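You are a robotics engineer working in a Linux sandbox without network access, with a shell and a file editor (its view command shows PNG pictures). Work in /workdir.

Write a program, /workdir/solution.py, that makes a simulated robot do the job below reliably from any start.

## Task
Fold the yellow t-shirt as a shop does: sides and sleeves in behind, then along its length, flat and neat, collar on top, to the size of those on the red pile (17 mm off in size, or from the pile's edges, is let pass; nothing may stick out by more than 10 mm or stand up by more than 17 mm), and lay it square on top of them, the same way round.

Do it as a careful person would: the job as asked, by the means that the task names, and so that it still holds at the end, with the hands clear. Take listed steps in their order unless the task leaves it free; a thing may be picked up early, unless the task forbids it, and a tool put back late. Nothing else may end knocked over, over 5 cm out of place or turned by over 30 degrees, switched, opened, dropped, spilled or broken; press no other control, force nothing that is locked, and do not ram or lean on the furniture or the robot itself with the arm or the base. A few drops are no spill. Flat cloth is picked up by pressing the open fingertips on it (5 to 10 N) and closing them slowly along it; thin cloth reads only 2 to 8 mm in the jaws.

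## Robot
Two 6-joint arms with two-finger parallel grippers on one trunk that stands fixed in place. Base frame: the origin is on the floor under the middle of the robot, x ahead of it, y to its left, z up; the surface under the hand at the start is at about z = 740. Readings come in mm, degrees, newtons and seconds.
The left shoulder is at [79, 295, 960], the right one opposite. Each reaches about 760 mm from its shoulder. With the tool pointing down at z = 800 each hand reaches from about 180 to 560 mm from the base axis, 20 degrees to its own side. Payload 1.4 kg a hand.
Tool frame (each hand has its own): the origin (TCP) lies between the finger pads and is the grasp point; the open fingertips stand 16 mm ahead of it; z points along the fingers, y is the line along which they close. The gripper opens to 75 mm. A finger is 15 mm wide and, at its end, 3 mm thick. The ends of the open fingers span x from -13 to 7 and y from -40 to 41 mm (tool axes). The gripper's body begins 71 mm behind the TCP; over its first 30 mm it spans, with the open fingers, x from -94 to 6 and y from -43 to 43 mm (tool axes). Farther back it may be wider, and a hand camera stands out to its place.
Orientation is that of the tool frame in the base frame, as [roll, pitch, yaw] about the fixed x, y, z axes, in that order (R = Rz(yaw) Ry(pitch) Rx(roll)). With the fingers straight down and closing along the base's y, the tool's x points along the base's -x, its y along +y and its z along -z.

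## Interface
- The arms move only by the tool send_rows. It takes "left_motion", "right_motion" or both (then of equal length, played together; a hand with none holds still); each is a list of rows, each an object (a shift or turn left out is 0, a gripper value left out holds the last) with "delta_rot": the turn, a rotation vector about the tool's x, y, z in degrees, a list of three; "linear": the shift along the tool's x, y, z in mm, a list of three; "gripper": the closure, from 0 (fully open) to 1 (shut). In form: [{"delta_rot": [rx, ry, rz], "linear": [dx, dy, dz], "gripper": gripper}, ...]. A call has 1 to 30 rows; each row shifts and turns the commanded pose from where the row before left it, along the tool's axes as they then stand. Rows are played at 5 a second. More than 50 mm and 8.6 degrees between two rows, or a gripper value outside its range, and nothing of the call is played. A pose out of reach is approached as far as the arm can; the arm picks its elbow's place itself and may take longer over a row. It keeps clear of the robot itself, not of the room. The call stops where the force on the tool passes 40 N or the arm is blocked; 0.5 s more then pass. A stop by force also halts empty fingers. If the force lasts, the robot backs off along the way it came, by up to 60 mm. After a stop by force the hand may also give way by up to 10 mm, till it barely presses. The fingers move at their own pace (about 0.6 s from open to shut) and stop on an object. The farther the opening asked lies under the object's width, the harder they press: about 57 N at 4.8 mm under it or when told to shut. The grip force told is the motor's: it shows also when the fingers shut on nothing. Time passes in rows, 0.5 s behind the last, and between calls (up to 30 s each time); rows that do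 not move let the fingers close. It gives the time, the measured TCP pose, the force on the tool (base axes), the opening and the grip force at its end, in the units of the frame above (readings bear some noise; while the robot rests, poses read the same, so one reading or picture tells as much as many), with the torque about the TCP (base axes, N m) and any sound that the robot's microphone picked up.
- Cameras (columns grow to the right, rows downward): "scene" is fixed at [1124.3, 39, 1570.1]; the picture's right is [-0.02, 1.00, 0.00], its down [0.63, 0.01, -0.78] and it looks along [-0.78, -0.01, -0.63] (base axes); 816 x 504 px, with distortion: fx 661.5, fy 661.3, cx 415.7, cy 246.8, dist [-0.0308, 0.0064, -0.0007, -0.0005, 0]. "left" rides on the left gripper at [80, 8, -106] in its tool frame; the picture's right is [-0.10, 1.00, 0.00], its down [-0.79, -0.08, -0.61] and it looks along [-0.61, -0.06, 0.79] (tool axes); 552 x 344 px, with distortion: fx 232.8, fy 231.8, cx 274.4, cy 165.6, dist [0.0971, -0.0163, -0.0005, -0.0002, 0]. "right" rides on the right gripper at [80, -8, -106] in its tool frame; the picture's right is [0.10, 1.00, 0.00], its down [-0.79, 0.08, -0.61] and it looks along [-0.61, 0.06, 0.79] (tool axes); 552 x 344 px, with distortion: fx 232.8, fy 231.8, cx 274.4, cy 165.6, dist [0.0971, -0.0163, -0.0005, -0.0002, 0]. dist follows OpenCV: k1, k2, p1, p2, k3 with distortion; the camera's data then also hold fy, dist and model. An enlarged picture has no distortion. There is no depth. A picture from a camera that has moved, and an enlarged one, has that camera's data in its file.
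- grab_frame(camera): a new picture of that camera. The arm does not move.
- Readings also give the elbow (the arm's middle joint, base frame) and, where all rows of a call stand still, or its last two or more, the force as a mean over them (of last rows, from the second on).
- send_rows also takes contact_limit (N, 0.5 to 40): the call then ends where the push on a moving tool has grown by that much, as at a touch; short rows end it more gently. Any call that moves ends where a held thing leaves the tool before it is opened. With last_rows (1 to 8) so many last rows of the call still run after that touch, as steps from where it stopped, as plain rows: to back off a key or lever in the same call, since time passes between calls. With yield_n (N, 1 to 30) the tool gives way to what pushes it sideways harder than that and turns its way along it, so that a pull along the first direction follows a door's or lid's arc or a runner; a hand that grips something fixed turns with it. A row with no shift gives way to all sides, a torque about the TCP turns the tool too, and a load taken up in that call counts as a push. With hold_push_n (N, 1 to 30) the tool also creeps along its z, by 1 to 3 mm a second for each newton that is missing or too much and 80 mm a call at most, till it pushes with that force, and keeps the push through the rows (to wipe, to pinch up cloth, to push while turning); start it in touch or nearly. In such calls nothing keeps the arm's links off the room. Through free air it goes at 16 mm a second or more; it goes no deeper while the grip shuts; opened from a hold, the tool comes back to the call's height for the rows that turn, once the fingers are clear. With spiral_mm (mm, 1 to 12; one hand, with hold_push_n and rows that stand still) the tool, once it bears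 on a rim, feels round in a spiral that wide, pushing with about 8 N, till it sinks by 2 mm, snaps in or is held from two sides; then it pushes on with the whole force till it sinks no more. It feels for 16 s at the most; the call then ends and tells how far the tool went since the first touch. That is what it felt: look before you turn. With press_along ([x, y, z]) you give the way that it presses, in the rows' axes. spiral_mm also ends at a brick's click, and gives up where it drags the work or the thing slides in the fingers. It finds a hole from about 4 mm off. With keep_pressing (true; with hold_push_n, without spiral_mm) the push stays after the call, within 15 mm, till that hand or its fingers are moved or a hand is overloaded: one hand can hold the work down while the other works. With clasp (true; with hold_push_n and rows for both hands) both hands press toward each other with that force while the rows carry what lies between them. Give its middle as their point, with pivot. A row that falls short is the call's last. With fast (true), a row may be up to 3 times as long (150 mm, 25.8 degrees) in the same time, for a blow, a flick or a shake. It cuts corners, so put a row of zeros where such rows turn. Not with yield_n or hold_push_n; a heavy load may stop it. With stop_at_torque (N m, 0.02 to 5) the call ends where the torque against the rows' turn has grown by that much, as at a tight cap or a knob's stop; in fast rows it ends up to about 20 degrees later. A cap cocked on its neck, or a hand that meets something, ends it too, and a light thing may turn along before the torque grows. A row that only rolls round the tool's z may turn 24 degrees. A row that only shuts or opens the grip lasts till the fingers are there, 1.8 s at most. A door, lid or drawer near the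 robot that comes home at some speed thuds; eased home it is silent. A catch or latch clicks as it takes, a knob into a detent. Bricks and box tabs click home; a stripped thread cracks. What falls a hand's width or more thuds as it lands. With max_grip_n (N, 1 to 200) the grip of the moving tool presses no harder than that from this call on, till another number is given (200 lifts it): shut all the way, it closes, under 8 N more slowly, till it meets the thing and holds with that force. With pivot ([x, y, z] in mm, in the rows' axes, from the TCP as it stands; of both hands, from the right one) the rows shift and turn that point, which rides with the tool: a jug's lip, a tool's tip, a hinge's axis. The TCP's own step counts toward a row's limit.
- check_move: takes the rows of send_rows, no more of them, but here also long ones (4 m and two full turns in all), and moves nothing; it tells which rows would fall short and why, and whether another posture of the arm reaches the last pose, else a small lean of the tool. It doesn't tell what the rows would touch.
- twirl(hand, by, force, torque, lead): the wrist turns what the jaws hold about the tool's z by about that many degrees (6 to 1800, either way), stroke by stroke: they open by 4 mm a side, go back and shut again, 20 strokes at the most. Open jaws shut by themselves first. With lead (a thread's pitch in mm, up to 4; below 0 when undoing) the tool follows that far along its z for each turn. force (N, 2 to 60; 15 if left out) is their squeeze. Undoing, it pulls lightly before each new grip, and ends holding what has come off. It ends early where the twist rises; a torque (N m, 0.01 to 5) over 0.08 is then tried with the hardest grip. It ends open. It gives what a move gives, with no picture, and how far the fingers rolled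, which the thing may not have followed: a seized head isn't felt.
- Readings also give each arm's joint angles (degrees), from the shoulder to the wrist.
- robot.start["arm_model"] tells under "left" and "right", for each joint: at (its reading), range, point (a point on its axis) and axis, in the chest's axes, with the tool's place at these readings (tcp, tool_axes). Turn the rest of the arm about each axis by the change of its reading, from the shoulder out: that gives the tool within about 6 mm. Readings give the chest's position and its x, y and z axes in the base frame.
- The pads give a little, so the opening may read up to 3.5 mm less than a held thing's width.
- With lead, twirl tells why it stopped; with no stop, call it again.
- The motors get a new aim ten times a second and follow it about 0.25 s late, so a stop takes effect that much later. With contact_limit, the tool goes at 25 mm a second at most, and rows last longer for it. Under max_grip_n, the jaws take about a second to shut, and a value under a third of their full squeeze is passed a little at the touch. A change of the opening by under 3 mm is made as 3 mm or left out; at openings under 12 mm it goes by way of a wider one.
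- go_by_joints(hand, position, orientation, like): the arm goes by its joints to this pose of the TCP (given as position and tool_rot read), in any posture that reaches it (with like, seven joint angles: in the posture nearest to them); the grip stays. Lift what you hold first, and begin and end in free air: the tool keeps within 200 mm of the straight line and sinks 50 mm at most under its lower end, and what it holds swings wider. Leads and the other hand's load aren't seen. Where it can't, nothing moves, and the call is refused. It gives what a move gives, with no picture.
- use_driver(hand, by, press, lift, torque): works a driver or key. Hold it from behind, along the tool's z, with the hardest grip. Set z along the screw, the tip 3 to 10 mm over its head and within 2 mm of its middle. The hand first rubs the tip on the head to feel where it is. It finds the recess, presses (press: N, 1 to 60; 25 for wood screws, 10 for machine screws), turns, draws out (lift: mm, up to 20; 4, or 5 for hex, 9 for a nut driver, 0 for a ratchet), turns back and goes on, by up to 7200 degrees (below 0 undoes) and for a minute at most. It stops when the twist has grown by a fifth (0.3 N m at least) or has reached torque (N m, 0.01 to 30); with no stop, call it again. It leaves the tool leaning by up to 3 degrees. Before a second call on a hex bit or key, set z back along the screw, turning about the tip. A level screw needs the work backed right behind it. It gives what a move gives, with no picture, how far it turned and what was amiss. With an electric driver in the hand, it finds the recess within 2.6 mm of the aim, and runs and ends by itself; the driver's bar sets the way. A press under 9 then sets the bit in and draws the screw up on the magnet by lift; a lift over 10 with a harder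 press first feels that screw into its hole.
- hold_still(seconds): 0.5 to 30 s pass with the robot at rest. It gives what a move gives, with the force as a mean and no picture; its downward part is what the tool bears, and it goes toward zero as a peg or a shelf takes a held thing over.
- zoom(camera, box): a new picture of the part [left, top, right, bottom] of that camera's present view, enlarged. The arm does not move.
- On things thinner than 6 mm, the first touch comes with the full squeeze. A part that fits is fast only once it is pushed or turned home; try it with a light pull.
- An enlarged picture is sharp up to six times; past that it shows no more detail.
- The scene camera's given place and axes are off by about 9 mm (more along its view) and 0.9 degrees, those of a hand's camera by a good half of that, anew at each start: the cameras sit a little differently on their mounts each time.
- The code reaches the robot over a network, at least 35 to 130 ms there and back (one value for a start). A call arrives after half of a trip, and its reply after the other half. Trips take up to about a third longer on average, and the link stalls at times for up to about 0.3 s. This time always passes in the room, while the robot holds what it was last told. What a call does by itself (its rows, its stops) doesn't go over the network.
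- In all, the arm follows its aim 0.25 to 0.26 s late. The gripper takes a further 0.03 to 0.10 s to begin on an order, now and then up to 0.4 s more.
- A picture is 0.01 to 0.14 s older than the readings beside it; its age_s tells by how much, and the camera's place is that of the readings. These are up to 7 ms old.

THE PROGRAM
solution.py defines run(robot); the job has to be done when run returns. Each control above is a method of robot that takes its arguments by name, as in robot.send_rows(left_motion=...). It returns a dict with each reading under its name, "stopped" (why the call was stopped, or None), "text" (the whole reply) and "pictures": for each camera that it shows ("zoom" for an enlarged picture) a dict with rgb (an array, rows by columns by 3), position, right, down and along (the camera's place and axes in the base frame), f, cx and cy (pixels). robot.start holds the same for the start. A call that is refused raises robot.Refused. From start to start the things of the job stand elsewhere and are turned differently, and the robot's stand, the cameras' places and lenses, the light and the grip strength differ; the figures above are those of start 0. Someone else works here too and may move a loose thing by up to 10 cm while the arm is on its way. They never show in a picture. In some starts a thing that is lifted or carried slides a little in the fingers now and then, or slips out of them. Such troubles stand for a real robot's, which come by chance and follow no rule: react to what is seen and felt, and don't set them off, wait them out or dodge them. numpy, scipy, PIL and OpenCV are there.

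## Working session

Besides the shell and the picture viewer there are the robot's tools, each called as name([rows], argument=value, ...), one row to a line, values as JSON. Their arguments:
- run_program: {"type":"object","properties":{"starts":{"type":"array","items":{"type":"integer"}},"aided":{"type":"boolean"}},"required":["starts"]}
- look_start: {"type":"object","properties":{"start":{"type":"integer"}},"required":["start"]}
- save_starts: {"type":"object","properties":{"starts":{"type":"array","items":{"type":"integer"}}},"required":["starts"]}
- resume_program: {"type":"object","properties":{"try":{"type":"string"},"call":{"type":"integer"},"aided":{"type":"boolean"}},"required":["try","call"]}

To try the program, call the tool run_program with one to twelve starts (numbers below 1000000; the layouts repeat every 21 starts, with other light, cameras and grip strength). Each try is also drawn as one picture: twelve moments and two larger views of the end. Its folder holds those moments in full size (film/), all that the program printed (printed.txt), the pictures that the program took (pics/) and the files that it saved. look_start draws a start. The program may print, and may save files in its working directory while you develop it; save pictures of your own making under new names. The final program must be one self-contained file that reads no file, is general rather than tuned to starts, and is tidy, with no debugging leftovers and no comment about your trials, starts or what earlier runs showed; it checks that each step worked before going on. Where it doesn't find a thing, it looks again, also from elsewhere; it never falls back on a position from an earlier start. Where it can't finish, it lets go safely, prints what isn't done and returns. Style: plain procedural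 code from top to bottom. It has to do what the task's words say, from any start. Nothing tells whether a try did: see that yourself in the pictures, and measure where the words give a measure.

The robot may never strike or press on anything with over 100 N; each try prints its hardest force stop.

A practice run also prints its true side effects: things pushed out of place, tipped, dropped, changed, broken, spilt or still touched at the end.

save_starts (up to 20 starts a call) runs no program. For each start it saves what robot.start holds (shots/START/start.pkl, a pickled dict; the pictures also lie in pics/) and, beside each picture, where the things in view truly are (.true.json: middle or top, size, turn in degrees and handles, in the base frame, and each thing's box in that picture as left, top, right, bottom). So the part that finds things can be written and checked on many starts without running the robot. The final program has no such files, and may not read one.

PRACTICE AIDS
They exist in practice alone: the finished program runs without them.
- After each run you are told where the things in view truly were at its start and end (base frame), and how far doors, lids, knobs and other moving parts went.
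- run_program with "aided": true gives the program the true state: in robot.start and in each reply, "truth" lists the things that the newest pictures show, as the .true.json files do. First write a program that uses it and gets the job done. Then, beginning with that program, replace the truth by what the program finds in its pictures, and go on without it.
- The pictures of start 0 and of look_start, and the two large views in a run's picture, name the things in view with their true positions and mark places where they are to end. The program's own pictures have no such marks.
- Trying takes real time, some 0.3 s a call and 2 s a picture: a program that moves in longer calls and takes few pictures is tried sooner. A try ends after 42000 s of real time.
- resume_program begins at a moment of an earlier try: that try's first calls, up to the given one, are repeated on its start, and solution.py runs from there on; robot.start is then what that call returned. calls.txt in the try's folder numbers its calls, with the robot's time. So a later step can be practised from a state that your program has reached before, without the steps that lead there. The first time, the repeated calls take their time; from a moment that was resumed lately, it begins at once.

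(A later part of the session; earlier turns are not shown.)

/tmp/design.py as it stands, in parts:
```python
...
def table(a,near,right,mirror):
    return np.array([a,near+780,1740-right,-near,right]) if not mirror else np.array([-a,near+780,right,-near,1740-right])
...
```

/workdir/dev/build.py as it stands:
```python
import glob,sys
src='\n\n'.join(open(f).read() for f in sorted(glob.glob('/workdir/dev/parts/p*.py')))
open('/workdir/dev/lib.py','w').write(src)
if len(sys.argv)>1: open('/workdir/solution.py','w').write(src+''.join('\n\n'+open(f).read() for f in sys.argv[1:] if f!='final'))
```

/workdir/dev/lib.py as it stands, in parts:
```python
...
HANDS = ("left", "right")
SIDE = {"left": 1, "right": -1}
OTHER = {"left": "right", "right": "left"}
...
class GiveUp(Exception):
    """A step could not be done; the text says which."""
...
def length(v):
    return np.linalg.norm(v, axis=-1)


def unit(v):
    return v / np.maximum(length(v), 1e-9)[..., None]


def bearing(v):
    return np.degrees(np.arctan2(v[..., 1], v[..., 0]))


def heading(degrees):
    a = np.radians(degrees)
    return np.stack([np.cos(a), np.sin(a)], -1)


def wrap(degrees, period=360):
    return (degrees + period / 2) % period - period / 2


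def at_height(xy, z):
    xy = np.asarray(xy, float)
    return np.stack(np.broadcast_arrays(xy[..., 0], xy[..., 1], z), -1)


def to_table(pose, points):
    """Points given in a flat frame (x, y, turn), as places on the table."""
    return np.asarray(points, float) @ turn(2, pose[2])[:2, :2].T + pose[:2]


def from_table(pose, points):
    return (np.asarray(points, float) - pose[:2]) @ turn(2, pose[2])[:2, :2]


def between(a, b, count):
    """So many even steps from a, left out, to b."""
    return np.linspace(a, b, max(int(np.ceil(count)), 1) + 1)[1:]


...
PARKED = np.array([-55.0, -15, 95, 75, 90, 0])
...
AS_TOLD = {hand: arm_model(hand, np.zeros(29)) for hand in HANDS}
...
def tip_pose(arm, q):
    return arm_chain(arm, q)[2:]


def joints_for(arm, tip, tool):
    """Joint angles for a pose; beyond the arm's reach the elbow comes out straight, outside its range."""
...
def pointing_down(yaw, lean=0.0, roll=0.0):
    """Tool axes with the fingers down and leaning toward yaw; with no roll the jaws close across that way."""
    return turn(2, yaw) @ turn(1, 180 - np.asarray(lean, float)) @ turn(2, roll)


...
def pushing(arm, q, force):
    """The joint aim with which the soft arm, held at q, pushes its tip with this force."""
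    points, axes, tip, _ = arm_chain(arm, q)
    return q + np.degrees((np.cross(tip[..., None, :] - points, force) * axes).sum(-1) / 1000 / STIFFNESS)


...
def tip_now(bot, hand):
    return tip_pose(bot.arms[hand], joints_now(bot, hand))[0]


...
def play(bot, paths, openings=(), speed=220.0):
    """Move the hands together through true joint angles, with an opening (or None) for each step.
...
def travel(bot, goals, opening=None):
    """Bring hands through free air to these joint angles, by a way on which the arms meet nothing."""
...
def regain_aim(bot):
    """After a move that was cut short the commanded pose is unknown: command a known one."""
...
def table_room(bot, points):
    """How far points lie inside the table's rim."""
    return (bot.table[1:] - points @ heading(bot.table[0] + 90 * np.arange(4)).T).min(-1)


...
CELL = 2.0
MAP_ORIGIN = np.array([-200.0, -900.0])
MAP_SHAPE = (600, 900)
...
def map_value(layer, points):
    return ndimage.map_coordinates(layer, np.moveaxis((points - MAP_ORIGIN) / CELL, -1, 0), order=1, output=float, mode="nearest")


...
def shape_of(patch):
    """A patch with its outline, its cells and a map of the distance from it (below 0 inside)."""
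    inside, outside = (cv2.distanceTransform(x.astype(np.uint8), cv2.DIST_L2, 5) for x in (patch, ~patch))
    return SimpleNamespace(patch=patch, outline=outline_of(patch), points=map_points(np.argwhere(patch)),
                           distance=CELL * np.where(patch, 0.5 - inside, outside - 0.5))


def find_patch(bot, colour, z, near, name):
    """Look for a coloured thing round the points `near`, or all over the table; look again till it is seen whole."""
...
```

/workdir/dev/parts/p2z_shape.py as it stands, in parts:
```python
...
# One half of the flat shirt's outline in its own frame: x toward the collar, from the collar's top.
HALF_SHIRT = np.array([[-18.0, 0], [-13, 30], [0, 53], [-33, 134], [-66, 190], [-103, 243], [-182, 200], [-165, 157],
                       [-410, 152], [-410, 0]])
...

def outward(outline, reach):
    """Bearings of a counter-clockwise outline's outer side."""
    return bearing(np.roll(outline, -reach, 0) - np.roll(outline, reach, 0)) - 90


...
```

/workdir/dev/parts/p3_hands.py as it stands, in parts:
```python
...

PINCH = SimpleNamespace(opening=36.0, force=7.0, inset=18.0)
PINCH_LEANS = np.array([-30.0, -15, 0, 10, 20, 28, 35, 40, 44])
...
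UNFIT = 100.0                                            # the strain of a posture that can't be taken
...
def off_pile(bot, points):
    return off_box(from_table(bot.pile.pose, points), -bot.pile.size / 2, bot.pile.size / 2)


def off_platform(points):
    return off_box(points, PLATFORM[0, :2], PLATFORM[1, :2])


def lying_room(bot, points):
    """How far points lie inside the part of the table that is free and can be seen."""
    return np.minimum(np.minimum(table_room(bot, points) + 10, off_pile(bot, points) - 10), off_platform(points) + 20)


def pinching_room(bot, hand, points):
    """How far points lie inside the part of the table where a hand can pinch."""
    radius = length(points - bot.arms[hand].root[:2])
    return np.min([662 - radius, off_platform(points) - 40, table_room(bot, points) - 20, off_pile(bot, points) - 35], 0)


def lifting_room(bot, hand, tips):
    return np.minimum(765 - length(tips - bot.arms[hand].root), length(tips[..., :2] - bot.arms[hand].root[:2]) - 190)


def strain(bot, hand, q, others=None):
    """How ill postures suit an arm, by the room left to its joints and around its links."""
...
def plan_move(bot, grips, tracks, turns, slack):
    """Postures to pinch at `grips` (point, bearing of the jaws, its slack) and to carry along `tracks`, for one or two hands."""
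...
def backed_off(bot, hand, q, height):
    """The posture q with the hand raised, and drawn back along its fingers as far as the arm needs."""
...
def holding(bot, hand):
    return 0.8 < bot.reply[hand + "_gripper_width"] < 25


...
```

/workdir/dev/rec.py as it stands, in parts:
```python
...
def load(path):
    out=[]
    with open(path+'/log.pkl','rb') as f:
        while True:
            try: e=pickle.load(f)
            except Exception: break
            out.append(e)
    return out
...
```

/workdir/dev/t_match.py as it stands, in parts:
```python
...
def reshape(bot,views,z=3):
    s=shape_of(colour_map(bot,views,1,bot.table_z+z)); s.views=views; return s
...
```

View /workdir/view/a.png

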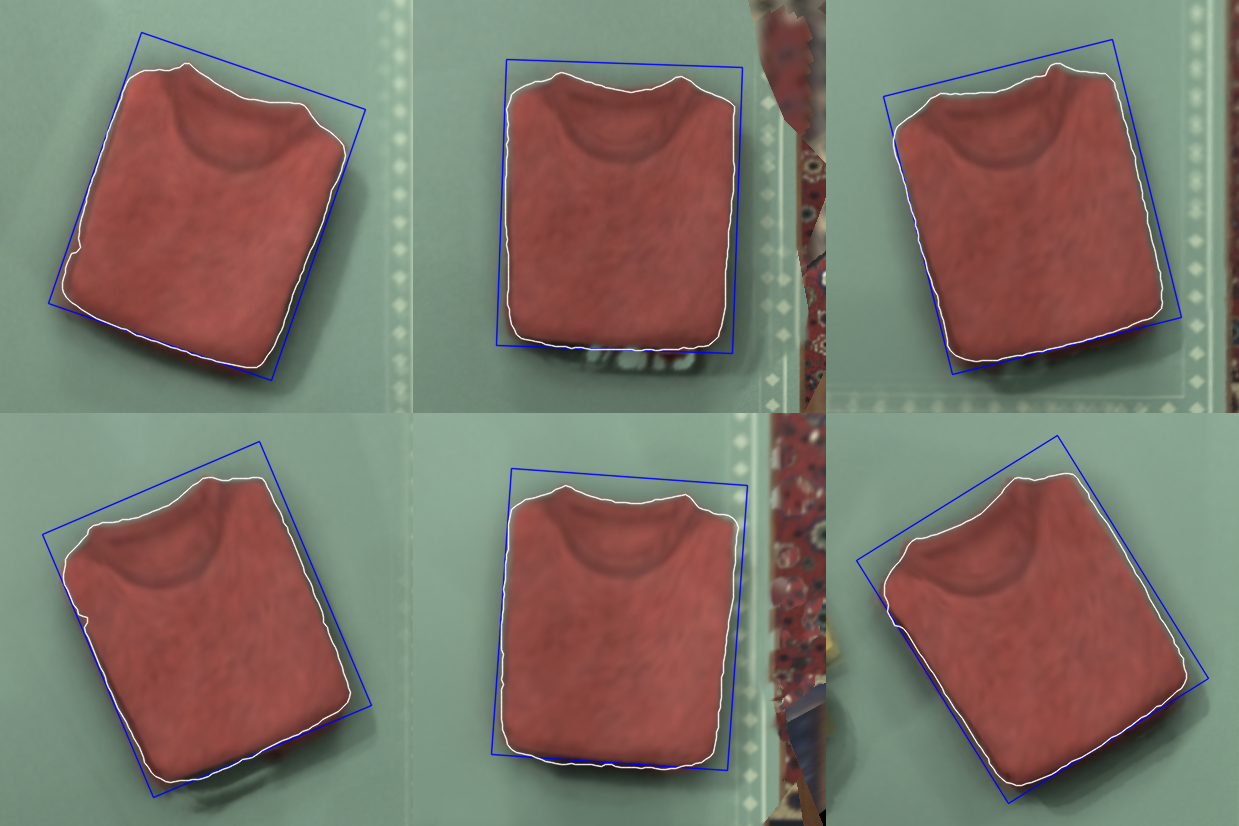

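```bash
cd /workdir/dev; python3 - <<'EOF'
s=open('parts/p2z_shape.py').read()
a=s.index('HALF_SHIRT ='); b=s.index('def outward')
s=s[:a]+'''SHIRT_LENGTH, HALF_WIDTH = 430.0, 155.0
HALF_SHIRT = np.array([[-16.0, 0], [-12, 30], [0, 53], [-38, 134], [-72, 190], [-109, 243], [-189, 201], [-173, 157],
                       [-SHIRT_LENGTH, HALF_WIDTH], [-SHIRT_LENGTH, 0]])
SLEEVE_TIP, HEM_CORNER = HALF_SHIRT[5], HALF_SHIRT[8]
SHIRT_CORNERS = np.vstack([HALF_SHIRT, HALF_SHIRT[-2::-1] * [1, -1]])
SHIRT_RIM = np.vstack([between(a, b, length(b - a) / 7) for a, b in zip(SHIRT_CORNERS, SHIRT_CORNERS[1:])])
RIM_X, RIM_Y = SHIRT_RIM[:, 0], np.abs(SHIRT_RIM[:, 1])
TOP_RIM = RIM_X > -200
COLLAR_RIM = RIM_X > -22
HEM_RIM = RIM_X < -270
BODY_RIM = (RIM_X < -215) | COLLAR_RIM
CUFF_RIM = (SHIRT_RIM[:, 1] > 0) & (SHIRT_RIM @ [-0.47, 0.88] > 238) & TOP_RIM


def mirrored(point):
    return np.array([point, point]) * [[1, 1], [1, -1]]


'''+s[b:]
s+='''

def covered(shirt, points):
    return (map_value(shirt.distance, points) < 0).mean()


def cloth_around(shirt, radius):
    """For each point of the outline, the share of a disk round it that is cloth: a quarter at a square corner."""
    counts = cKDTree(shirt.points).query_ball_point(shirt.outline, radius, return_length=True)
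    return counts * CELL ** 2 / (np.pi * radius ** 2)


def tip_near(shirt, place, reach):
    """The sharpest point of the outline near a place; None if the outline has no tip there."""
    distance = length(shirt.outline - place)
    bluntness = np.where(distance < reach, cloth_around(shirt, 40), 1)
    best = np.argmin(bluntness + 0.001 * distance)
    return shirt.outline[best] if bluntness[best] < 0.38 else None


def grip_at_tip(shirt, tip):
    """Where to pinch a tip of the outline, and the bearing along which the jaws should close."""
    inward = unit(shirt.points[length(shirt.points - tip) < 40].mean(0) - tip)
    return tip + PINCH.inset * inward, bearing(inward) + PINCH.across


def measure_folded(shape, pose):
    """A folded shirt near a pose whose x runs toward the collar: the pose of its middle, and its length and width."""
    for _ in range(3):
        x, y = from_table(pose, shape.outline).T
        facing = wrap(outward(shape.outline, 4) - pose[2])
        along = (x > x.min() + 25) & (x < x.max() - 45)
        left, right = along & (np.abs(facing - 90) < 40), along & (np.abs(facing + 90) < 40)
        bottom = (np.abs(facing) > 140) & (x < x.min() + 30)
        if min(left.sum(), right.sum(), bottom.sum()) < 5:
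            raise GiveUp("the folded shirt has no clear edges")
        slopes = [np.polyfit(x[side], y[side], 1)[0] for side in (left, right)]
        low, high = np.array([np.median(x[bottom]), np.median(y[right])]), np.array([x.max(), np.median(y[left])])
        pose = np.r_[to_table(pose, (low + high) / 2), pose[2] + np.degrees(np.mean(slopes))]
    return pose, high - low
'''
open('parts/p2z_shape.py','w').write(s)
s=open('parts/p3_hands.py').read()
s=s.replace("inset=18.0)","inset=18.0, across=0.0, drop=12.0)")
s=s.replace('''def lifting_room(bot, hand, tips):''','''def laying_room(bot, hand, points):
    """How far points lie inside the part of the table where a hand can put cloth down."""
    radius = length(points - bot.arms[hand].root[:2])
    return np.min([720 - radius, off_platform(points) - 40, off_pile(bot, points) - 35], 0)


def pair_room(bot, places):
    """Roughly the room between the arms with their hands at these places, by hand; below 0 where they meet or cross."""
    rooms = []
    for hand in HANDS:
        root = bot.arms[hand].root[:2]
        way, other = places[hand] - root, places[OTHER[hand]] - root
        along = np.clip((other * way).sum(-1) / length(way) ** 2, 0, 1)[..., None]
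        behind = SIDE[hand] * wrap(bearing(other) - bearing(way)) > 0
        rooms.append(np.where(behind, -1, 1) * length(other - along * way))
    return np.where(np.maximum(*rooms) > 0, np.abs(rooms).min(0), -50) - 120


def ease(*rooms):
    """One figure for several margins, each given for a few points: the less, the easier."""
    return sum((np.exp(-np.maximum(room, 0) / 25) + np.maximum(-room, 0) / 4).reshape(len(room), -1).sum(1) for room in rooms)


def lifting_room(bot, hand, tips):''')
s=s.replace('''    return move_placeholder''','')
open('parts/p3_hands.py','w').write(s)
EOF
cat > parts/p4_spread.py <<'EOF'
# ---------------------------------------------------------------- spreading the shirt

LONGEST_HANG = 520.0


def find_pile(bot, near=None):
    seen = find_patch(bot, 2, bot.table_z + 33, near, "red pile")
    centre, size, angle = cv2.minAreaRect(seen.outline.astype(np.float32))
    pose = np.r_[centre, angle + 90 * (size[1] > size[0])]
    corners = to_table(pose, [[x * max(size) / 2, y] for x in (1, -1) for y in np.linspace(-0.4, 0.4, 17) * min(size)])
    shoulders_ahead = np.diff(map_value(seen.distance, corners).reshape(2, -1).mean(1))[0] < 0
    pose, size = measure_folded(seen, pose + [0, 0, 0 if shoulders_ahead else 180])
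    bot.pile = SimpleNamespace(pose=pose, size=size, top=bot.table_z + 42)


def find_shirt(bot, near=None, height=3):
    return find_patch(bot, 1, bot.table_z + height, near, "yellow shirt")


def all_lays(bot):
    """Places on the table, each with every way to head for it: x, y and bearing."""
    lays = np.mgrid[0:860:20, -840:841:20, 0:360:7.5].reshape(3, -1).T
    return lays[(table_room(bot, lays[:, :2]) > 0) & (np.max([laying_room(bot, hand, lays[:, :2]) for hand in HANDS], 0) > -20)]


def placed(lays, points):
    """Points given in the frames of many lays, as places on the table."""
    points = np.asarray(points, float)
    along = heading(lays[:, None, 2])
    return lays[:, None, :2] + along * points[:, :1] + along[..., ::-1] * [-1, 1] * points[:, 1:]


def two_grips_cost(bot, lays, points, hands=HANDS):
    """How hard it is to pinch two points of each lay at once, the first with one of these hands."""
    first, second = np.moveaxis(placed(lays, points), 1, 0)
    return np.min([ease(pinching_room(bot, hand, first), pinching_room(bot, OTHER[hand], second),
                        pair_room(bot, {hand: first, OTHER[hand]: second})) for hand in hands], 0)


def lift_and_lay(bot, first, lay, hang):
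    """Places through which the middle of what is held goes up and is then drawn out toward `lay`, and the share of the way up."""
    top = lay[:2] - (hang - 10) * heading(lay[2])
    share = np.linspace(0, 1, 7)[1:, None]
    up = at_height(first + (top - first) * share ** 1.3, bot.table_z + (hang + 15) * (1 - (1 - share[:, 0]) ** 1.3))
    down = between(up[-1], at_height(lay[:2], bot.table_z + PINCH.drop), 7)
    return np.vstack([at_height(first, bot.table_z + 30), up, down]), np.r_[0, share[:, 0], np.ones(7)]


def plan_draw_out(bot, grip):
    """The move that lifts the shirt at one grip and lays it out in a line, so that its lowest point trails."""
    lays = all_lays(bot)
    lying = [[-x, y] for x in (120, 300, 470) for y in (-90, 90)]
    lays = lays[lying_room(bot, placed(lays, lying)).min(1) > -60]
    top = placed(lays, [[10 - LONGEST_HANG, 0]])[:, 0]
    common = ease(lying_room(bot, placed(lays, lying)), off_platform(top) - 40) + length(top - grip[0]) / 1500
    common += sum(two_grips_cost(bot, lays, [[0, 0], [-far, side]]) for far, side in ((410, 40), (480, -40))) / 2
    options = []
    for hand in HANDS:
        cost = common + ease(laying_room(bot, hand, lays[:, :2]), pinching_room(bot, hand, grip[0][None]),
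                             lifting_room(bot, hand, at_height(top, bot.table_z + LONGEST_HANG + 15)))
        options += [(cost[i], hand, lays[i]) for i in np.argsort(cost)[:40:13]]
    for cost, hand, lay in sorted(options, key=lambda option: option[0]):
        track, _ = lift_and_lay(bot, grip[0], lay, LONGEST_HANG)
        move = plan_move(bot, {hand: grip + (50,)}, {hand: track}, np.zeros(len(track)), 1000)
        if move.strain < UNFIT:
            move.lay, move.lying, move.cost = lay, to_table(lay, lying + [[20, 0], [-LONGEST_HANG, 0]]), cost
            move.speeds = np.r_[150, [480] * 6, [380] * 5, 260, 260]
            return move


def plan_spread(bot, grips, span, hang, lying, wanted):
    """The move that lifts the shirt at two grips, stretches it and lays it out behind the hands.

    `lying` are points of the cloth in the frame of the lay. `wanted(lays, side)` gives the further cost of
    each lay, where the first grip ends on that side of it (1 left).
    """
    lays = all_lays(bot)
    lays = lays[lying_room(bot, placed(lays, lying)).min(1) > -50]
    options = []
    for side in (1, -1):
        ends, tops = (placed(lays, mirrored([x, side * span / 2])) for x in (0, 10 - hang))
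        common = ease(lying_room(bot, placed(lays, lying)), off_platform(tops) - 25) + wanted(lays, side)
        for hands in (HANDS, HANDS[::-1]):
            ahead = 90 * SIDE[hands[0]]
            swing = wrap(lays[:, 2] + 90 * side - ahead) - wrap(bearing(grips[0][0] - grips[1][0]) - ahead)
            cost = common + 0.5 * (swing / 120) ** 2
            for places in ([grip[0][None] for grip in grips], np.moveaxis(tops, 1, 0), np.moveaxis(ends, 1, 0)):
                cost = cost + ease(pair_room(bot, dict(zip(hands, places))))
            for i, hand in enumerate(hands):
                cost = cost + ease(pinching_room(bot, hand, grips[i][0][None]) + 10, laying_room(bot, hand, ends[:, i]),
                                   lifting_room(bot, hand, at_height(tops[:, i], bot.table_z + hang + 15)) + 10)
            options += [(cost[i], hands, side, lays[i], swing[i]) for i in np.argsort(cost)[:60:15]]
    for cost, hands, side, lay, swing in sorted(options, key=lambda option: option[0])[:6]:
        apart = grips[0][0] - grips[1][0]
        middles, share = lift_and_lay(bot, (grips[0][0] + grips[1][0]) / 2, lay, hang)
        halves = at_height(heading(bearing(apart) + swing * share) * (span * share + length(apart) * (1 - share))[:, None] / 2, 0)
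        move = plan_move(bot, {hand: grip + (50,) for hand, grip in zip(hands, grips)},
                         dict(zip(hands, (middles + halves, middles - halves))), swing * share, 70)
        if move.strain < UNFIT:
            move.lay, move.side, move.lying, move.cost = lay, side, to_table(lay, lying), cost
            move.speeds = np.r_[150, [380] * 6, [330] * 5, 200, 200]
            return move


def plan_by_ends(bot, shirt, ends):
    """Spread a shirt that lies in a line by its two ends, of which the first is a cuff."""
    span = length(ends[0] - ends[1]) - 2 * PINCH.inset + 30

    def wanted(lays, side):
        return (two_grips_cost(bot, lays, [[0, side * span / 2], [-270, -side * 110]])
                + two_grips_cost(bot, lays, mirrored([-310, 140]))) / 2

    lying = [[x, y] for x, half in ((10, 250), (-160, 200), (-310, 140)) for y in (half, -half)]
    return plan_spread(bot, [grip_at_tip(shirt, end) for end in ends], span, 320, lying, wanted)


def plan_by_sleeves(bot, shirt, tips):
    lying = [[x, y] for x, half in ((15, 240), (-160, 160), (-320, 155)) for y in (half, -half)]
    return plan_spread(bot, [grip_at_tip(shirt, tip) for tip in tips], 2 * (SLEEVE_TIP[1] - PINCH.inset) + 10, 325, lying,
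                       lambda lays, side: two_grips_cost(bot, lays, mirrored([-305, 140])))


def plan_by_hem(bot, shirt, corners, face_up):
    """Lay the shirt out by its hem corners (first the left one, seen toward the collar), if it can be face down for folding."""
    def wanted(lays, side):
        again = 6 + two_grips_cost(bot, lays, mirrored([0, 140]))
        poses = np.c_[placed(lays, [[15 - SHIRT_LENGTH, 0]])[:, 0], lays[:, 2] + 180]
        if face_up is None:
            return (np.minimum(folding_cost(bot, poses).min(0), again) + again) / 2
        return np.minimum(folding_cost(bot, poses).min(0), again) if (side > 0) == face_up else again + 2

    lying = np.vstack([mirrored(point) for point in HALF_SHIRT[[2, 5, 6, 8]]]) * [-1, 0.92] + [15 - SHIRT_LENGTH, 0]
    return plan_spread(bot, [grip_at_tip(shirt, corner) for corner in corners], 2 * HALF_WIDTH - 20, SHIRT_LENGTH - 15, lying, wanted)
EOF
cat > parts/p5_fold.py <<'EOF'
# ---------------------------------------------------------------- folding

SCOOP = SimpleNamespace(lean=66.0, opening=60.0, depth=38.0, force=3.0)
# The two ways to fold along the length: where the strip is pinched, where that ends, and the bearing from the fold to the collar.
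LENGTH_FOLDS = [(18 - SHIRT_LENGTH, -40.0, 0), (-34.0, 8 - SHIRT_LENGTH, 180)]


def plan_pull(bot, grips, ends, rises, end_height):
    """The move that pinches at one or two grips and carries each in an arc to its end."""
    share = np.linspace(0, 1, 9)[1:]
    tracks = [at_height(point + (end - point) * (1 - np.cos(np.pi * share[:, None])) / 2,
                        bot.table_z + end_height * share + rise * np.sin(np.pi * share))
              for (point, _), end, rise in zip(grips, ends, rises)]
    return plan_tracks(bot, grips, tracks)


def plan_tracks(bot, grips, tracks):
    moves = [plan_move(bot, {hand: grip + (35,) for hand, grip in zip(hands, grips)}, dict(zip(hands, tracks)), np.zeros(len(tracks[0])), 25)
             for hands in itertools.permutations(HANDS, len(grips))]
    move = min(moves, key=lambda move: move.strain)
    move.speeds = 240
    return move if move.strain < UNFIT else None


def carrier(bot):
    return min(HANDS, key=lambda hand: length(bot.pile.pose[:2] - bot.arms[hand].root[:2]))


def stance_joints(bot, hand, stances):
    """Joint angles for rows of the tip's place and the hand's yaw, lean and roll."""
    return joints_for(bot.arms[hand], stances[..., :3], pointing_down(*np.moveaxis(stances[..., 3:], -1, 0)))


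def scoop_stances(bot, poses, reach, roll):
    """Stances with the open jaws' lower fingertip on the table, so far along the x of these poses."""
    lean = np.radians(SCOOP.lean)
    tips = poses[..., :2] + (reach + SCOOP.opening / 2 * np.cos(lean)) * heading(poses[..., 2])
    return np.stack(np.broadcast_arrays(tips[..., 0], tips[..., 1], bot.table_z + 1 + SCOOP.opening / 2 * np.sin(lean),
                                        poses[..., 2], SCOOP.lean, roll), -1)


def folding_cost(bot, poses):
    """How hard it is to fold and pick up a shirt that lies face down at these poses, for each way to fold its length."""
    def pull_cost(start, end):
        start, end = np.moveaxis(placed(poses, [start, end]), 1, 0)
        return np.min([ease(pinching_room(bot, hand, start), laying_room(bot, hand, end)) for hand in HANDS], 0)

    sides = sum(pull_cost([-160, side * 205], [-160, side * -25]) + 0.3 * pull_cost([-410, side * 135], [-410, side * 50])
                for side in (1, -1))
    costs = []
    for start, end, way in LENGTH_FOLDS:
        cost = sides + pull_cost([start, 0], [end, 0])
        fair = np.flatnonzero(cost < 8)
        folds = np.c_[placed(poses[fair], [[-SHIRT_LENGTH / 2, 0]])[:, 0], poses[fair, 2] + way]
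        scooping = np.full(len(poses), 10.0)
        scooping[fair] = np.max([strain(bot, carrier(bot), stance_joints(bot, carrier(bot), scoop_stances(bot, folds, reach, 90)))
                                 for reach in (-45, 50)], 0) / 2 + ease(off_pile(bot, placed(folds, [[-60, 0]])) - 40)
        costs.append(cost + np.minimum(scooping, 10) + bot.bias * way / 180)
    return np.array(costs)


def leaning(bot, hand, tip, yaw, lean, roll):
    """The stance at a place whose lean is nearest to the wanted one without straining the arm."""
    leans = np.arange(-10.0, 90, 2)
    stances = np.stack(np.broadcast_arrays(*tip, yaw, leans, roll), -1)
    return stances[np.argmin(strain(bot, hand, stance_joints(bot, hand, stances)) + ((leans - lean) / 25) ** 2)]


def plan_lay_on_pile(bot, fold, reach, turn_over):
    """Postures to take the folded shirt at its fold (a pose, x toward the collar) and to lay it on the pile."""
    hand, pile = carrier(bot), bot.pile
    root, hang = bot.arms[hand].root[:2], reach - SCOOP.depth
    yaws = [bearing(fold[:2] - root), bearing(pile.pose[:2] - root)]
    fold = np.r_[fold[:2], yaws[0] + wrap(fold[2] - yaws[0])]
    yaw = yaws[1] + wrap(pile.pose[2] - yaws[1])
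    best = None
    for roll, margin in itertools.product((90, -90), (25, 0, -30, -60)):
        last_roll = -roll if turn_over else roll
        keys = [scoop_stances(bot, fold, SCOOP.depth, roll)]
        keys += [leaning(bot, hand, at_height(to_table(fold, [x, 0]), bot.table_z + z), fold[2], lean, roll)
                 for x, z, lean in ((70, 110, 50), (120, hang + 40, 25))]
        keys += [leaning(bot, hand, at_height(root + 400 * heading(middle), pile.top + hang + 50), middle, 0, r)
                 for middle, r in ((np.mean([yaws[0], np.mean(yaws)]), roll), (np.mean(yaws), last_roll))]
        for share, lean in ((1.15, 20), (1, 25), (0.66, 38), (0.33, 50), (0, 62)):
            tip = to_table(pile.pose, [SCOOP.depth - pile.size[0] / 2 + min(share, 1) * (hang + margin), 0])
            keys.append(leaning(bot, hand, at_height(tip, pile.top + 24 + share * (hang - 10)), yaw, lean, last_roll))
        path = stance_joints(bot, hand, np.vstack([between(a, b, 3 + abs(b[5] - a[5]) / 30) for a, b in zip(keys, keys[1:])]))
        cost = strain(bot, hand, path).max() + (25 - margin) / 25
        if best is None or cost < best.cost:
            best = SimpleNamespace(hand=hand, cost=cost, path=path, keys=np.array(keys), roll=roll, fold=fold)
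    return best


def scoop(bot, carry):
    """Slide the lower finger under the fold and close the jaws on it."""
    hand, arm = carry.hand, bot.arms[carry.hand]
    low = stance_joints(bot, hand, np.array([scoop_stances(bot, carry.fold, reach, carry.roll) for reach in (-22, -5, 15, SCOOP.depth)]))
    travel(bot, {hand: backed_off(bot, hand, low[0], 130), OTHER[hand]: PARKED}, SCOOP.opening)
    regain_aim(bot)
    path = [backed_off(bot, hand, low[0], 30)] + [pushing(arm, q, [0, 0, -SCOOP.force]) for q in low]
    if not play(bot, {hand: path}, speed=np.array([300, 100, 90, 90, 90])):
        return False
    bot.robot.grab_frame(camera=hand); bot.robot.grab_frame(camera="scene"); print("  scooped to", tip_now(bot, hand), tip_pose(arm, low[-1])[0])
    return play(bot, {hand: [low[-1]] * 4}, [35, 0]) and holding(bot, hand)


def draw_back(bot, carry):
    """Open the jaws on the pile and draw the lower finger out."""
    last = carry.keys[-1]
    steps = [leaning(bot, carry.hand, last[:3] + at_height(-back * heading(last[3]), up), *last[3:])
             for back, up in ((0, 0), (1, 0), (25, 8), (55, 25), (60, 150))]
    play(bot, {carry.hand: stance_joints(bot, carry.hand, np.array(steps))}, [45], np.array([100, 100, 110, 150, 350]))
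EOF
python3 build.py
cat > t_feas.py <<'EOF'
from dbg import *
import pickle
lay=pickle.load(open('/workdir/dev/layouts.pkl','rb'))
def fake(s):
    t=lay[s]['red'][0] if lay[s]['red'] else dict(centre=[720,-101],yaw=-45)
    return SimpleNamespace(arms=AS_TOLD,table=lay[s]['table'],table_z=740.,bias=0,pile=SimpleNamespace(pose=np.r_[t['centre'][:2],t['yaw']+90.],size=np.array([220.,184]),top=782.))
def blob(tips):
    p=np.zeros(MAP_SHAPE,'u1'); cv2.fillPoly(p,[np.round((np.array(tips)-MAP_ORIGIN)/CELL)[:,::-1].astype(np.int32)],1); return shape_of(p>0)
def show(n,m): print(f' {n}:',None if m is None else f'{m.lay} c{m.cost:.1f} s{m.strain:.1f}',end=';')
if __name__=='__main__':
  for s in map(int,sys.argv[1:]):
    bot=fake(s); t=time.time(); print(s,end=' ')
    m=plan_draw_out(bot,(np.array(lay[s]['yellow'][:2],float),0.)); show('draw',m)
    if not m: print(); continue
    o=to_table(m.lay,[[15,0],[-200,90],[-480,0],[-200,-90]]); m=plan_by_ends(bot,blob(o),o[[0,2]]); show('ends',m)
    if not m: print(); continue
    o=to_table(m.lay,np.array([[0,255],[0,-255],[-285,-120]])*[1,m.side]); m=plan_by_sleeves(bot,blob(o),o[[0,2]]); show('sleeves',m)
    if not m: print(); continue
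    o=to_table(m.lay,[[-320,155],[-320,-155],[0,-155],[0,155]])
    for face in (True,False):
        h=plan_by_hem(bot,blob(o),o[:2],face); show(f'\n     hem up={face}',h)
        if h:
            pose=np.r_[to_table(h.lay,[15-SHIRT_LENGTH,0]),h.lay[2]+180]; c=folding_cost(bot,pose[None])[:,0]; way=c.argmin()
            cr=plan_lay_on_pile(bot,np.r_[to_table(pose,[-215,0]),pose[2]+180*way],222,way==0)
            print(' side',h.side,'fold',c,'carry',round(cr.cost,1),cr.keys[-5:,4],end='')
    print('  t',round(time.time()-t))
EOF
(./py t_feas.py 0 1 2 3 4 5 6 7 8 9 10 > /tmp/f1.txt 2>&1 &  ./py t_feas.py 11 12 13 14 15 16 17 18 19 20 > /tmp/f2.txt 2>&1; wait); sleep 5; cat /tmp/f1.txt /tmp/f2.txt
```

```text
0  draw: [420. 580.  90.] c0.0 s0.5; ends: [600. 300.   0.] c0.3 s1.2; sleeves: [620.  300.  352.5] c0.3 s1.8; 
     hem up=True: [660. 160.  15.] c5.4 s2.1; side 1 fold [12.5  3.4] carry 0.8 [72. 70. 50. 50. 56.] 
     hem up=False: [280. 100. 195.] c4.6 s1.9; side -1 fold [ 1.7 11. ] carry 0.7 [72. 70. 50. 50. 56.]  t 5
1  draw: [500. 440.  90.] c0.1 s0.8; ends: [640. 140.   0.] c0.1 s1.1; sleeves: [660.  100.  352.5] c0.1 s1.3; 
     hem up=True: [700.  20.   0.] c3.2 s1.4;Traceback (most recent call last):
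  File "/workdir/dev/t_feas.py", line 23, in <module>
    pose=np.r_[to_table(h.lay,[15-SHIRT_LENGTH,0]),h.lay[2]+180]; c=folding_cost(bot,pose[None])[:,0]; way=c.argmin()
                                                                    ~~~~~~~~~~~~^^^^^^^^^^^^^^^^
  File "/workdir/dev/lib.py", line 1160, in folding_cost
    for reach in (-45, 50)], 0) / 2 + ease(off_pile(bot, placed(folds, [[-60, 0]])) - 40)
                                      ~~~~^^^^^^^^^^^^^^^^^^^^^^^^^^^^^^^^^^^^^^^^^^^^^^^
  File "/workdir/dev/lib.py", line 844, in ease
    return sum((np.exp(-np.maximum(room, 0) / 25) + np.maximum(-room, 0) / 4).reshape(len(room), -1).sum(1) for room in rooms)
  File "/workdir/dev/lib.py", line 844, in <genexpr>
    return sum((np.exp(-np.maximum(room, 0) / 25) + np.maximum(-room, 0) / 4).reshape(len(room), -1).sum(1) for room in rooms)
               ~~~~~~~~~~~~~~~~~~~~~~~~~~~~~~~~~~~~~~~~~~~~~~~~~~~~~~~~~~~~~~~~~~~~~~^^^^^^^^^^^^^^^
ValueError: cannot reshape array of size 0 into shape (0,newaxis)
11  draw: [400. 600.  90.] c0.1 s0.5; ends: [600. 300.   0.] c0.3 s1.2; sleeves: [620.  300.  352.5] c0.3 s1.8; 
     hem up=True: [640.  160.  337.5] c8.0 s1.5; side 1 fold [10.4 10.3] carry 105.4 [20. 26. 38. 62. 56.] 
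     hem up=False: [320. 280. 165.] c6.7 s3.2; side -1 fold [10.1 10.5] carry 104.8 [20. 26. 64. 62. 68.]  t 5
12  draw: [540.  380.   82.5] c0.1 s0.9; ends: [640. 120.   0.] c0.1 s1.0; sleeves: [660.  100.  352.5] c0.1 s1.4; 
     hem up=True: [680.   20.    7.5] c2.5 s1.5; side 1 fold [15.5  2. ] carry 0.8 [32. 32. 38. 50. 52.] 
     hem up=False: [300. -40. 195.] c1.2 s1.3; side -1 fold [ 0.6 10.9] carry 0.7 [32. 32. 38. 50. 52.]  t 6
13  draw: [560.  40.  75.] c0.1 s0.6; ends: [ 640. -240.   15.] c0.4 s1.1; sleeves: [ 640.  -280.     7.5] c0.4 s1.9; 
     hem up=True: [ 660.  -220.    22.5] c2.1 s1.6; side 1 fold [10.4  1. ] carry 104.4 [22. 26. 36. 28. 44.] 
     hem up=False: [ 320.  -340.   202.5] c1.2 s1.3; side -1 fold [ 0.6 10.3] carry 104.4 [22. 26. 36. 28. 44.]  t 4
14  draw: [360. 200. 270.] c0.3 s0.6; ends: [580.  300.  337.5] c4.8 s2.1; sleeves: [520. 480.   0.] c7.0 s2.5; 
     hem up=True: None; 
     hem up=False: None;  t 7
15  draw: [480. 520.  90.] c0.1 s0.6; ends: [660. 180.   0.] c0.3 s1.2; sleeves: [680.  160.  352.5] c0.3 s1.6; 
     hem up=True: [680.  100.    7.5] c6.5 s1.4; side 1 fold [13.7  4.6] carry 0.3 [44. 40. 38. 50. 56.] 
     hem up=False: [320.   60.  187.5] c2.4 s1.1; side -1 fold [ 1.4 12.3] carry 0.7 [42. 38. 38. 50. 56.]  t 4
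16  draw: [340.  200.  262.5] c0.3 s0.6; ends: [640. 160. 345.] c2.4 s2.4; sleeves: [540. 460.   0.] c3.6 s2.5; 
     hem up=True: None; 
     hem up=False: None;  t 8
17  draw: [400. 140. 270.] c0.2 s0.6; ends: [580. 200. 345.] c2.2 s1.2; sleeves: [520.  440.    7.5] c2.4 s1.9; 
     hem up=True: [280. 400. 165.] c11.6 s4.9; side -1 fold [10.7 10.7] carry 103.1 [20. 24. 38. 50. 60.] 
     hem up=False: [320.  440.  157.5] c5.2 s5.2; side -1 fold [ 2.1 10.6] carry 103.1 [20. 24. 38. 50. 60.]  t 4
18  draw: [560. 340.  75.] c0.2 s0.9; ends: [660.  60.   0.] c0.2 s1.1; sleeves: [680.  20.   0.] c0.2 s1.5; 
     hem up=True: [700. -20.   0.] c3.2 s1.3;Traceback (most recent call last):
  File "/workdir/dev/t_feas.py", line 23, in <module>
    pose=np.r_[to_table(h.lay,[15-SHIRT_LENGTH,0]),h.lay[2]+180]; c=folding_cost(bot,pose[None])[:,0]; way=c.argmin()
                                                                    ~~~~~~~~~~~~^^^^^^^^^^^^^^^^
  File "/workdir/dev/lib.py", line 1160, in folding_cost
    for reach in (-45, 50)], 0) / 2 + ease(off_pile(bot, placed(folds, [[-60, 0]])) - 40)
                                      ~~~~^^^^^^^^^^^^^^^^^^^^^^^^^^^^^^^^^^^^^^^^^^^^^^^
  File "/workdir/dev/lib.py", line 844, in ease
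    return sum((np.exp(-np.maximum(room, 0) / 25) + np.maximum(-room, 0) / 4).reshape(len(room), -1).sum(1) for room in rooms)
  File "/workdir/dev/lib.py", line 844, in <genexpr>
    return sum((np.exp(-np.maximum(room, 0) / 25) + np.maximum(-room, 0) / 4).reshape(len(room), -1).sum(1) for room in rooms)
               ~~~~~~~~~~~~~~~~~~~~~~~~~~~~~~~~~~~~~~~~~~~~~~~~~~~~~~~~~~~~~~~~~~~~~~^^^^^^^^^^^^^^^
ValueError: cannot reshape array of size 0 into shape (0,newaxis)
```

```bash
cd /workdir/dev; python3 - <<'EOF'
s=open('parts/p3_hands.py').read()
s=s.replace('''    return sum((np.exp(-np.maximum(room, 0) / 25) + np.maximum(-room, 0) / 4).reshape(len(room), -1).sum(1) for room in rooms)''',
'''    return sum((np.exp(-np.maximum(room, 0) / 25) + np.maximum(-room, 0) / 4).sum(tuple(range(1, room.ndim))) for room in rooms)''')
open('parts/p3_hands.py','w').write(s)
EOF
python3 build.py; cat > t_carry.py <<'EOF'
from t_feas import *
for s,fold,flip in ((13,[520,-260,22],1),(17,[520,380,-20],1),(11,[500,250,-15],1),(19,[520,-260,22],1),(3,[560,-200,22],1),(10,[500,0,15],1)):
    bot=fake(s); c=plan_lay_on_pile(bot,np.array(fold,float),222,flip); st=strain(bot,c.hand,c.path); print(s,c.hand,c.cost,c.roll,st.round(0))
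    if c.cost>50: print(c.keys); print(c.path[st>50])
EOF
./py t_carry.py
```

```text
13 right 104.43708166264959 -90 [  0.   0.   0.   0.   0.   0.   0.   0.   0.   0.   0.   1.   1.   1.   1.   0.   0.   0.   0.   0.   0.   0.   0.   0.   0.   0.   0.   0.   0.   1. 103. 104. 104.]
[[ 566.5 -241.2  768.4   22.    66.   -90. ]
 [ 584.9 -233.8  850.    22.    52.   -90. ]
 [ 631.3 -215.   964.    22.    26.   -90. ]
 [ 446.2 -404.2 1016.   -15.1   16.   -90. ]
 [ 386.9 -530.5 1016.   -35.2   16.    90. ]
 [ 192.6 -627.6 1006.1  -56.    22.    90. ]
 [ 192.6 -627.6  980.   -56.    26.    90. ]
 [ 152.9 -568.7  920.8  -56.    36.    90. ]
 [ 114.3 -511.5  863.4  -56.    28.    90. ]
 [  75.7 -454.3  806.   -56.    44.    90. ]]
[[-111.6  -25.9  161.1   24.4   63.    39.4]
 [-125.2  -22.9  167.4   19.7   54.3   26. ]
 [-141.3  -10.1  169.8   15.7   46.2    6.6]]
17 left 103.08161679879267 -90 [  0.   0.   0.   0.   0.   0.   0.   0.   0.   0.   0.   1.   1.   1.   1.   0.   0.   0. 103. 103. 103. 103. 103. 103. 103. 103. 103. 103. 103. 103. 103. 103. 103.]
[[ 567.2  362.8  768.4  -20.    66.   -90. ]
 [ 585.8  356.1  850.   -20.    50.   -90. ]
 [ 632.8  339.   964.   -20.    36.   -90. ]
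 [ 459.6  317.7 1016.     2.5   16.   -90. ]
 [ 458.6  266.6 1016.    -4.8   16.    90. ]
 [ 714.5  211.6 1006.1   60.    20.    90. ]
 [ 714.5  211.6  980.    60.    24.    90. ]
 [ 679.   150.1  920.8   60.    38.    90. ]
 [ 644.5   90.4  863.4   60.    50.    90. ]
 [ 610.    30.6  806.    60.    60.    90. ]]
[[ 14.2  51.3  20.6  93.1  98.8 -60.2]
 [ 14.5  61.2  13.8  93.5 104.8 -38.6]
 [ 14.   66.1  13.8  94.4 109.2 -16.9]
 [ 14.3  66.8  13.8  93.4 110.5 -16.7]
 [ 14.7  67.5  13.8  92.4 111.8 -16.5]
 [ 15.   68.3  13.8  91.4 113.1 -16.4]
 [ 18.   70.1  13.8  89.7 118.  -13.6]
 [ 21.1  72.1  13.8  88.3 122.9 -10.6]
 [ 24.2  74.3  13.8  87.4 127.8  -7.4]
 [ 27.   76.6  13.8  86.9 131.9  -4. ]
 [ 29.8  79.1  13.8  87.  136.   -0.3]
 [ 32.5  81.6  13.8  87.6 139.9   3.9]
 [ 35.1  84.1  13.8  88.9 143.    8.5]
 [ 37.6  86.7  13.8  90.9 145.9  13.6]
 [ 40.   89.3  13.8  93.7 148.5  19.5]]
11 right 105.09027286659428 90 [105. 103. 103. 103. 103. 103. 103.   1.   0.   0.   0.   1.   1.   1.   1.   0.   0.   0. 103. 103. 103. 103. 103. 103. 103. 103.   0.   0.   0.   1.   1.   1.   1.]
[[ 548.5  237.   768.4  -15.    66.    90. ]
 [ 567.6  231.9  850.   -15.    46.    90. ]
 [ 615.9  218.9  964.   -15.    24.    90. ]
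 [ 354.   -28.7 1016.    42.7   16.    90. ]
 [ 391.4  -76.  1016.    34.1   16.   -90. ]
 [ 816.9   -4.1 1006.1   45.    20.   -90. ]
 [ 816.9   -4.1  980.    45.    26.   -90. ]
 [ 766.6  -54.4  920.8   45.    64.   -90. ]
 [ 717.9 -103.1  863.4   45.    62.   -90. ]
 [ 669.1 -151.9  806.    45.    68.   -90. ]]
[[  58.    90.5   13.8   49.5  145.4  149.1]
 [  56.4   85.9   13.8   57.7  138.9  151. ]
 [  54.7   81.7   13.8   64.7  132.4  152. ]
 [  51.9   77.    13.8   71.8  125.1  151.3]
 [  49.    72.9   13.8   78.5  117.9  150.3]
 [  46.2   69.4   13.8   84.7  110.9  149. ]
 [  43.5   63.2   13.8   86.2  103.3  127.3]
 [  32.1   55.5   13.8   93.5   88.3  -95.3]
 [  26.4   62.4   13.8   85.7   85.3 -104.2]
 [  22.8   67.5   13.8   80.1   82.6 -111. ]
 [  22.6   68.1   13.8   77.7   81.8 -110.9]
 [  22.4   68.7   13.8   75.2   81.  -110.8]
 [  22.2   69.4   13.8   72.6   80.2 -110.7]
 [  20.3   71.5   13.8   58.7   74.9 -109.7]
 [  18.3   75.2   13.8   42.9   69.5 -107.4]]
19 right 1.2837186885941585 -90 [0. 0. 0. 0. 0. 0. 0. 0. 0. 0. 0. 1. 1. 1. 1. 0. 0. 0. 0. 0. 0. 0. 0. 0. 0. 0. 0. 0. 0. 0. 0. 1. 1.]
3 right 1.6192261241474943 -90 [0. 0. 0. 0. 0. 0. 0. 0. 0. 0. 0. 1. 1. 1. 1. 0. 0. 0. 0. 0. 0. 0. 0. 0. 0. 0. 0. 0. 0. 1. 1. 1. 2.]
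10 right 0.730542371842669 -90 [0. 0. 0. 0. 0. 0. 0. 0. 0. 0. 0. 1. 1. 1. 1. 0. 0. 0. 0. 0. 0. 0. 0. 0. 0. 0. 0. 0. 0. 0. 0. 0. 1.]
```

```bash
cd /workdir; ls; ls dev dev/parts; wc -l dev/parts/*.py; ls runs | tail -20
```

```text
dev
pics
runs
shots
solution.py
start0
view
dev:
__pycache__
build.py
cal0.py
cal1.py
cal2.py
dbg.py
kin.py
layouts.pkl
lib.py
mot0.py
parts
py
rec.py
sheet.py
show.py
t_carry.py
t_feas.py
t_lay.py
t_match.py
t_pile.py
t_plan.py
vis0.py
x1.py
x2.py

dev/parts:
p0_head.py
p1_arm.py
p2_sight.py
p2z_shape.py
p3_hands.py
p4_spread.py
p5_fold.py
   84 dev/parts/p0_head.py
  213 dev/parts/p1_arm.py
  387 dev/parts/p2_sight.py
   97 dev/parts/p2z_shape.py
  177 dev/parts/p3_hands.py
  133 dev/parts/p4_spread.py
  112 dev/parts/p5_fold.py
 1203 total
006_start17
006_start19
006_start20
006_start3
006_start4
006_start5
007_start1
007_start10
007_start12
007_start15
007_start18
007_start2
007_start4
007_start5
007_start6
007_start7
007_start8
007_start9
008_start1
009_start1
```

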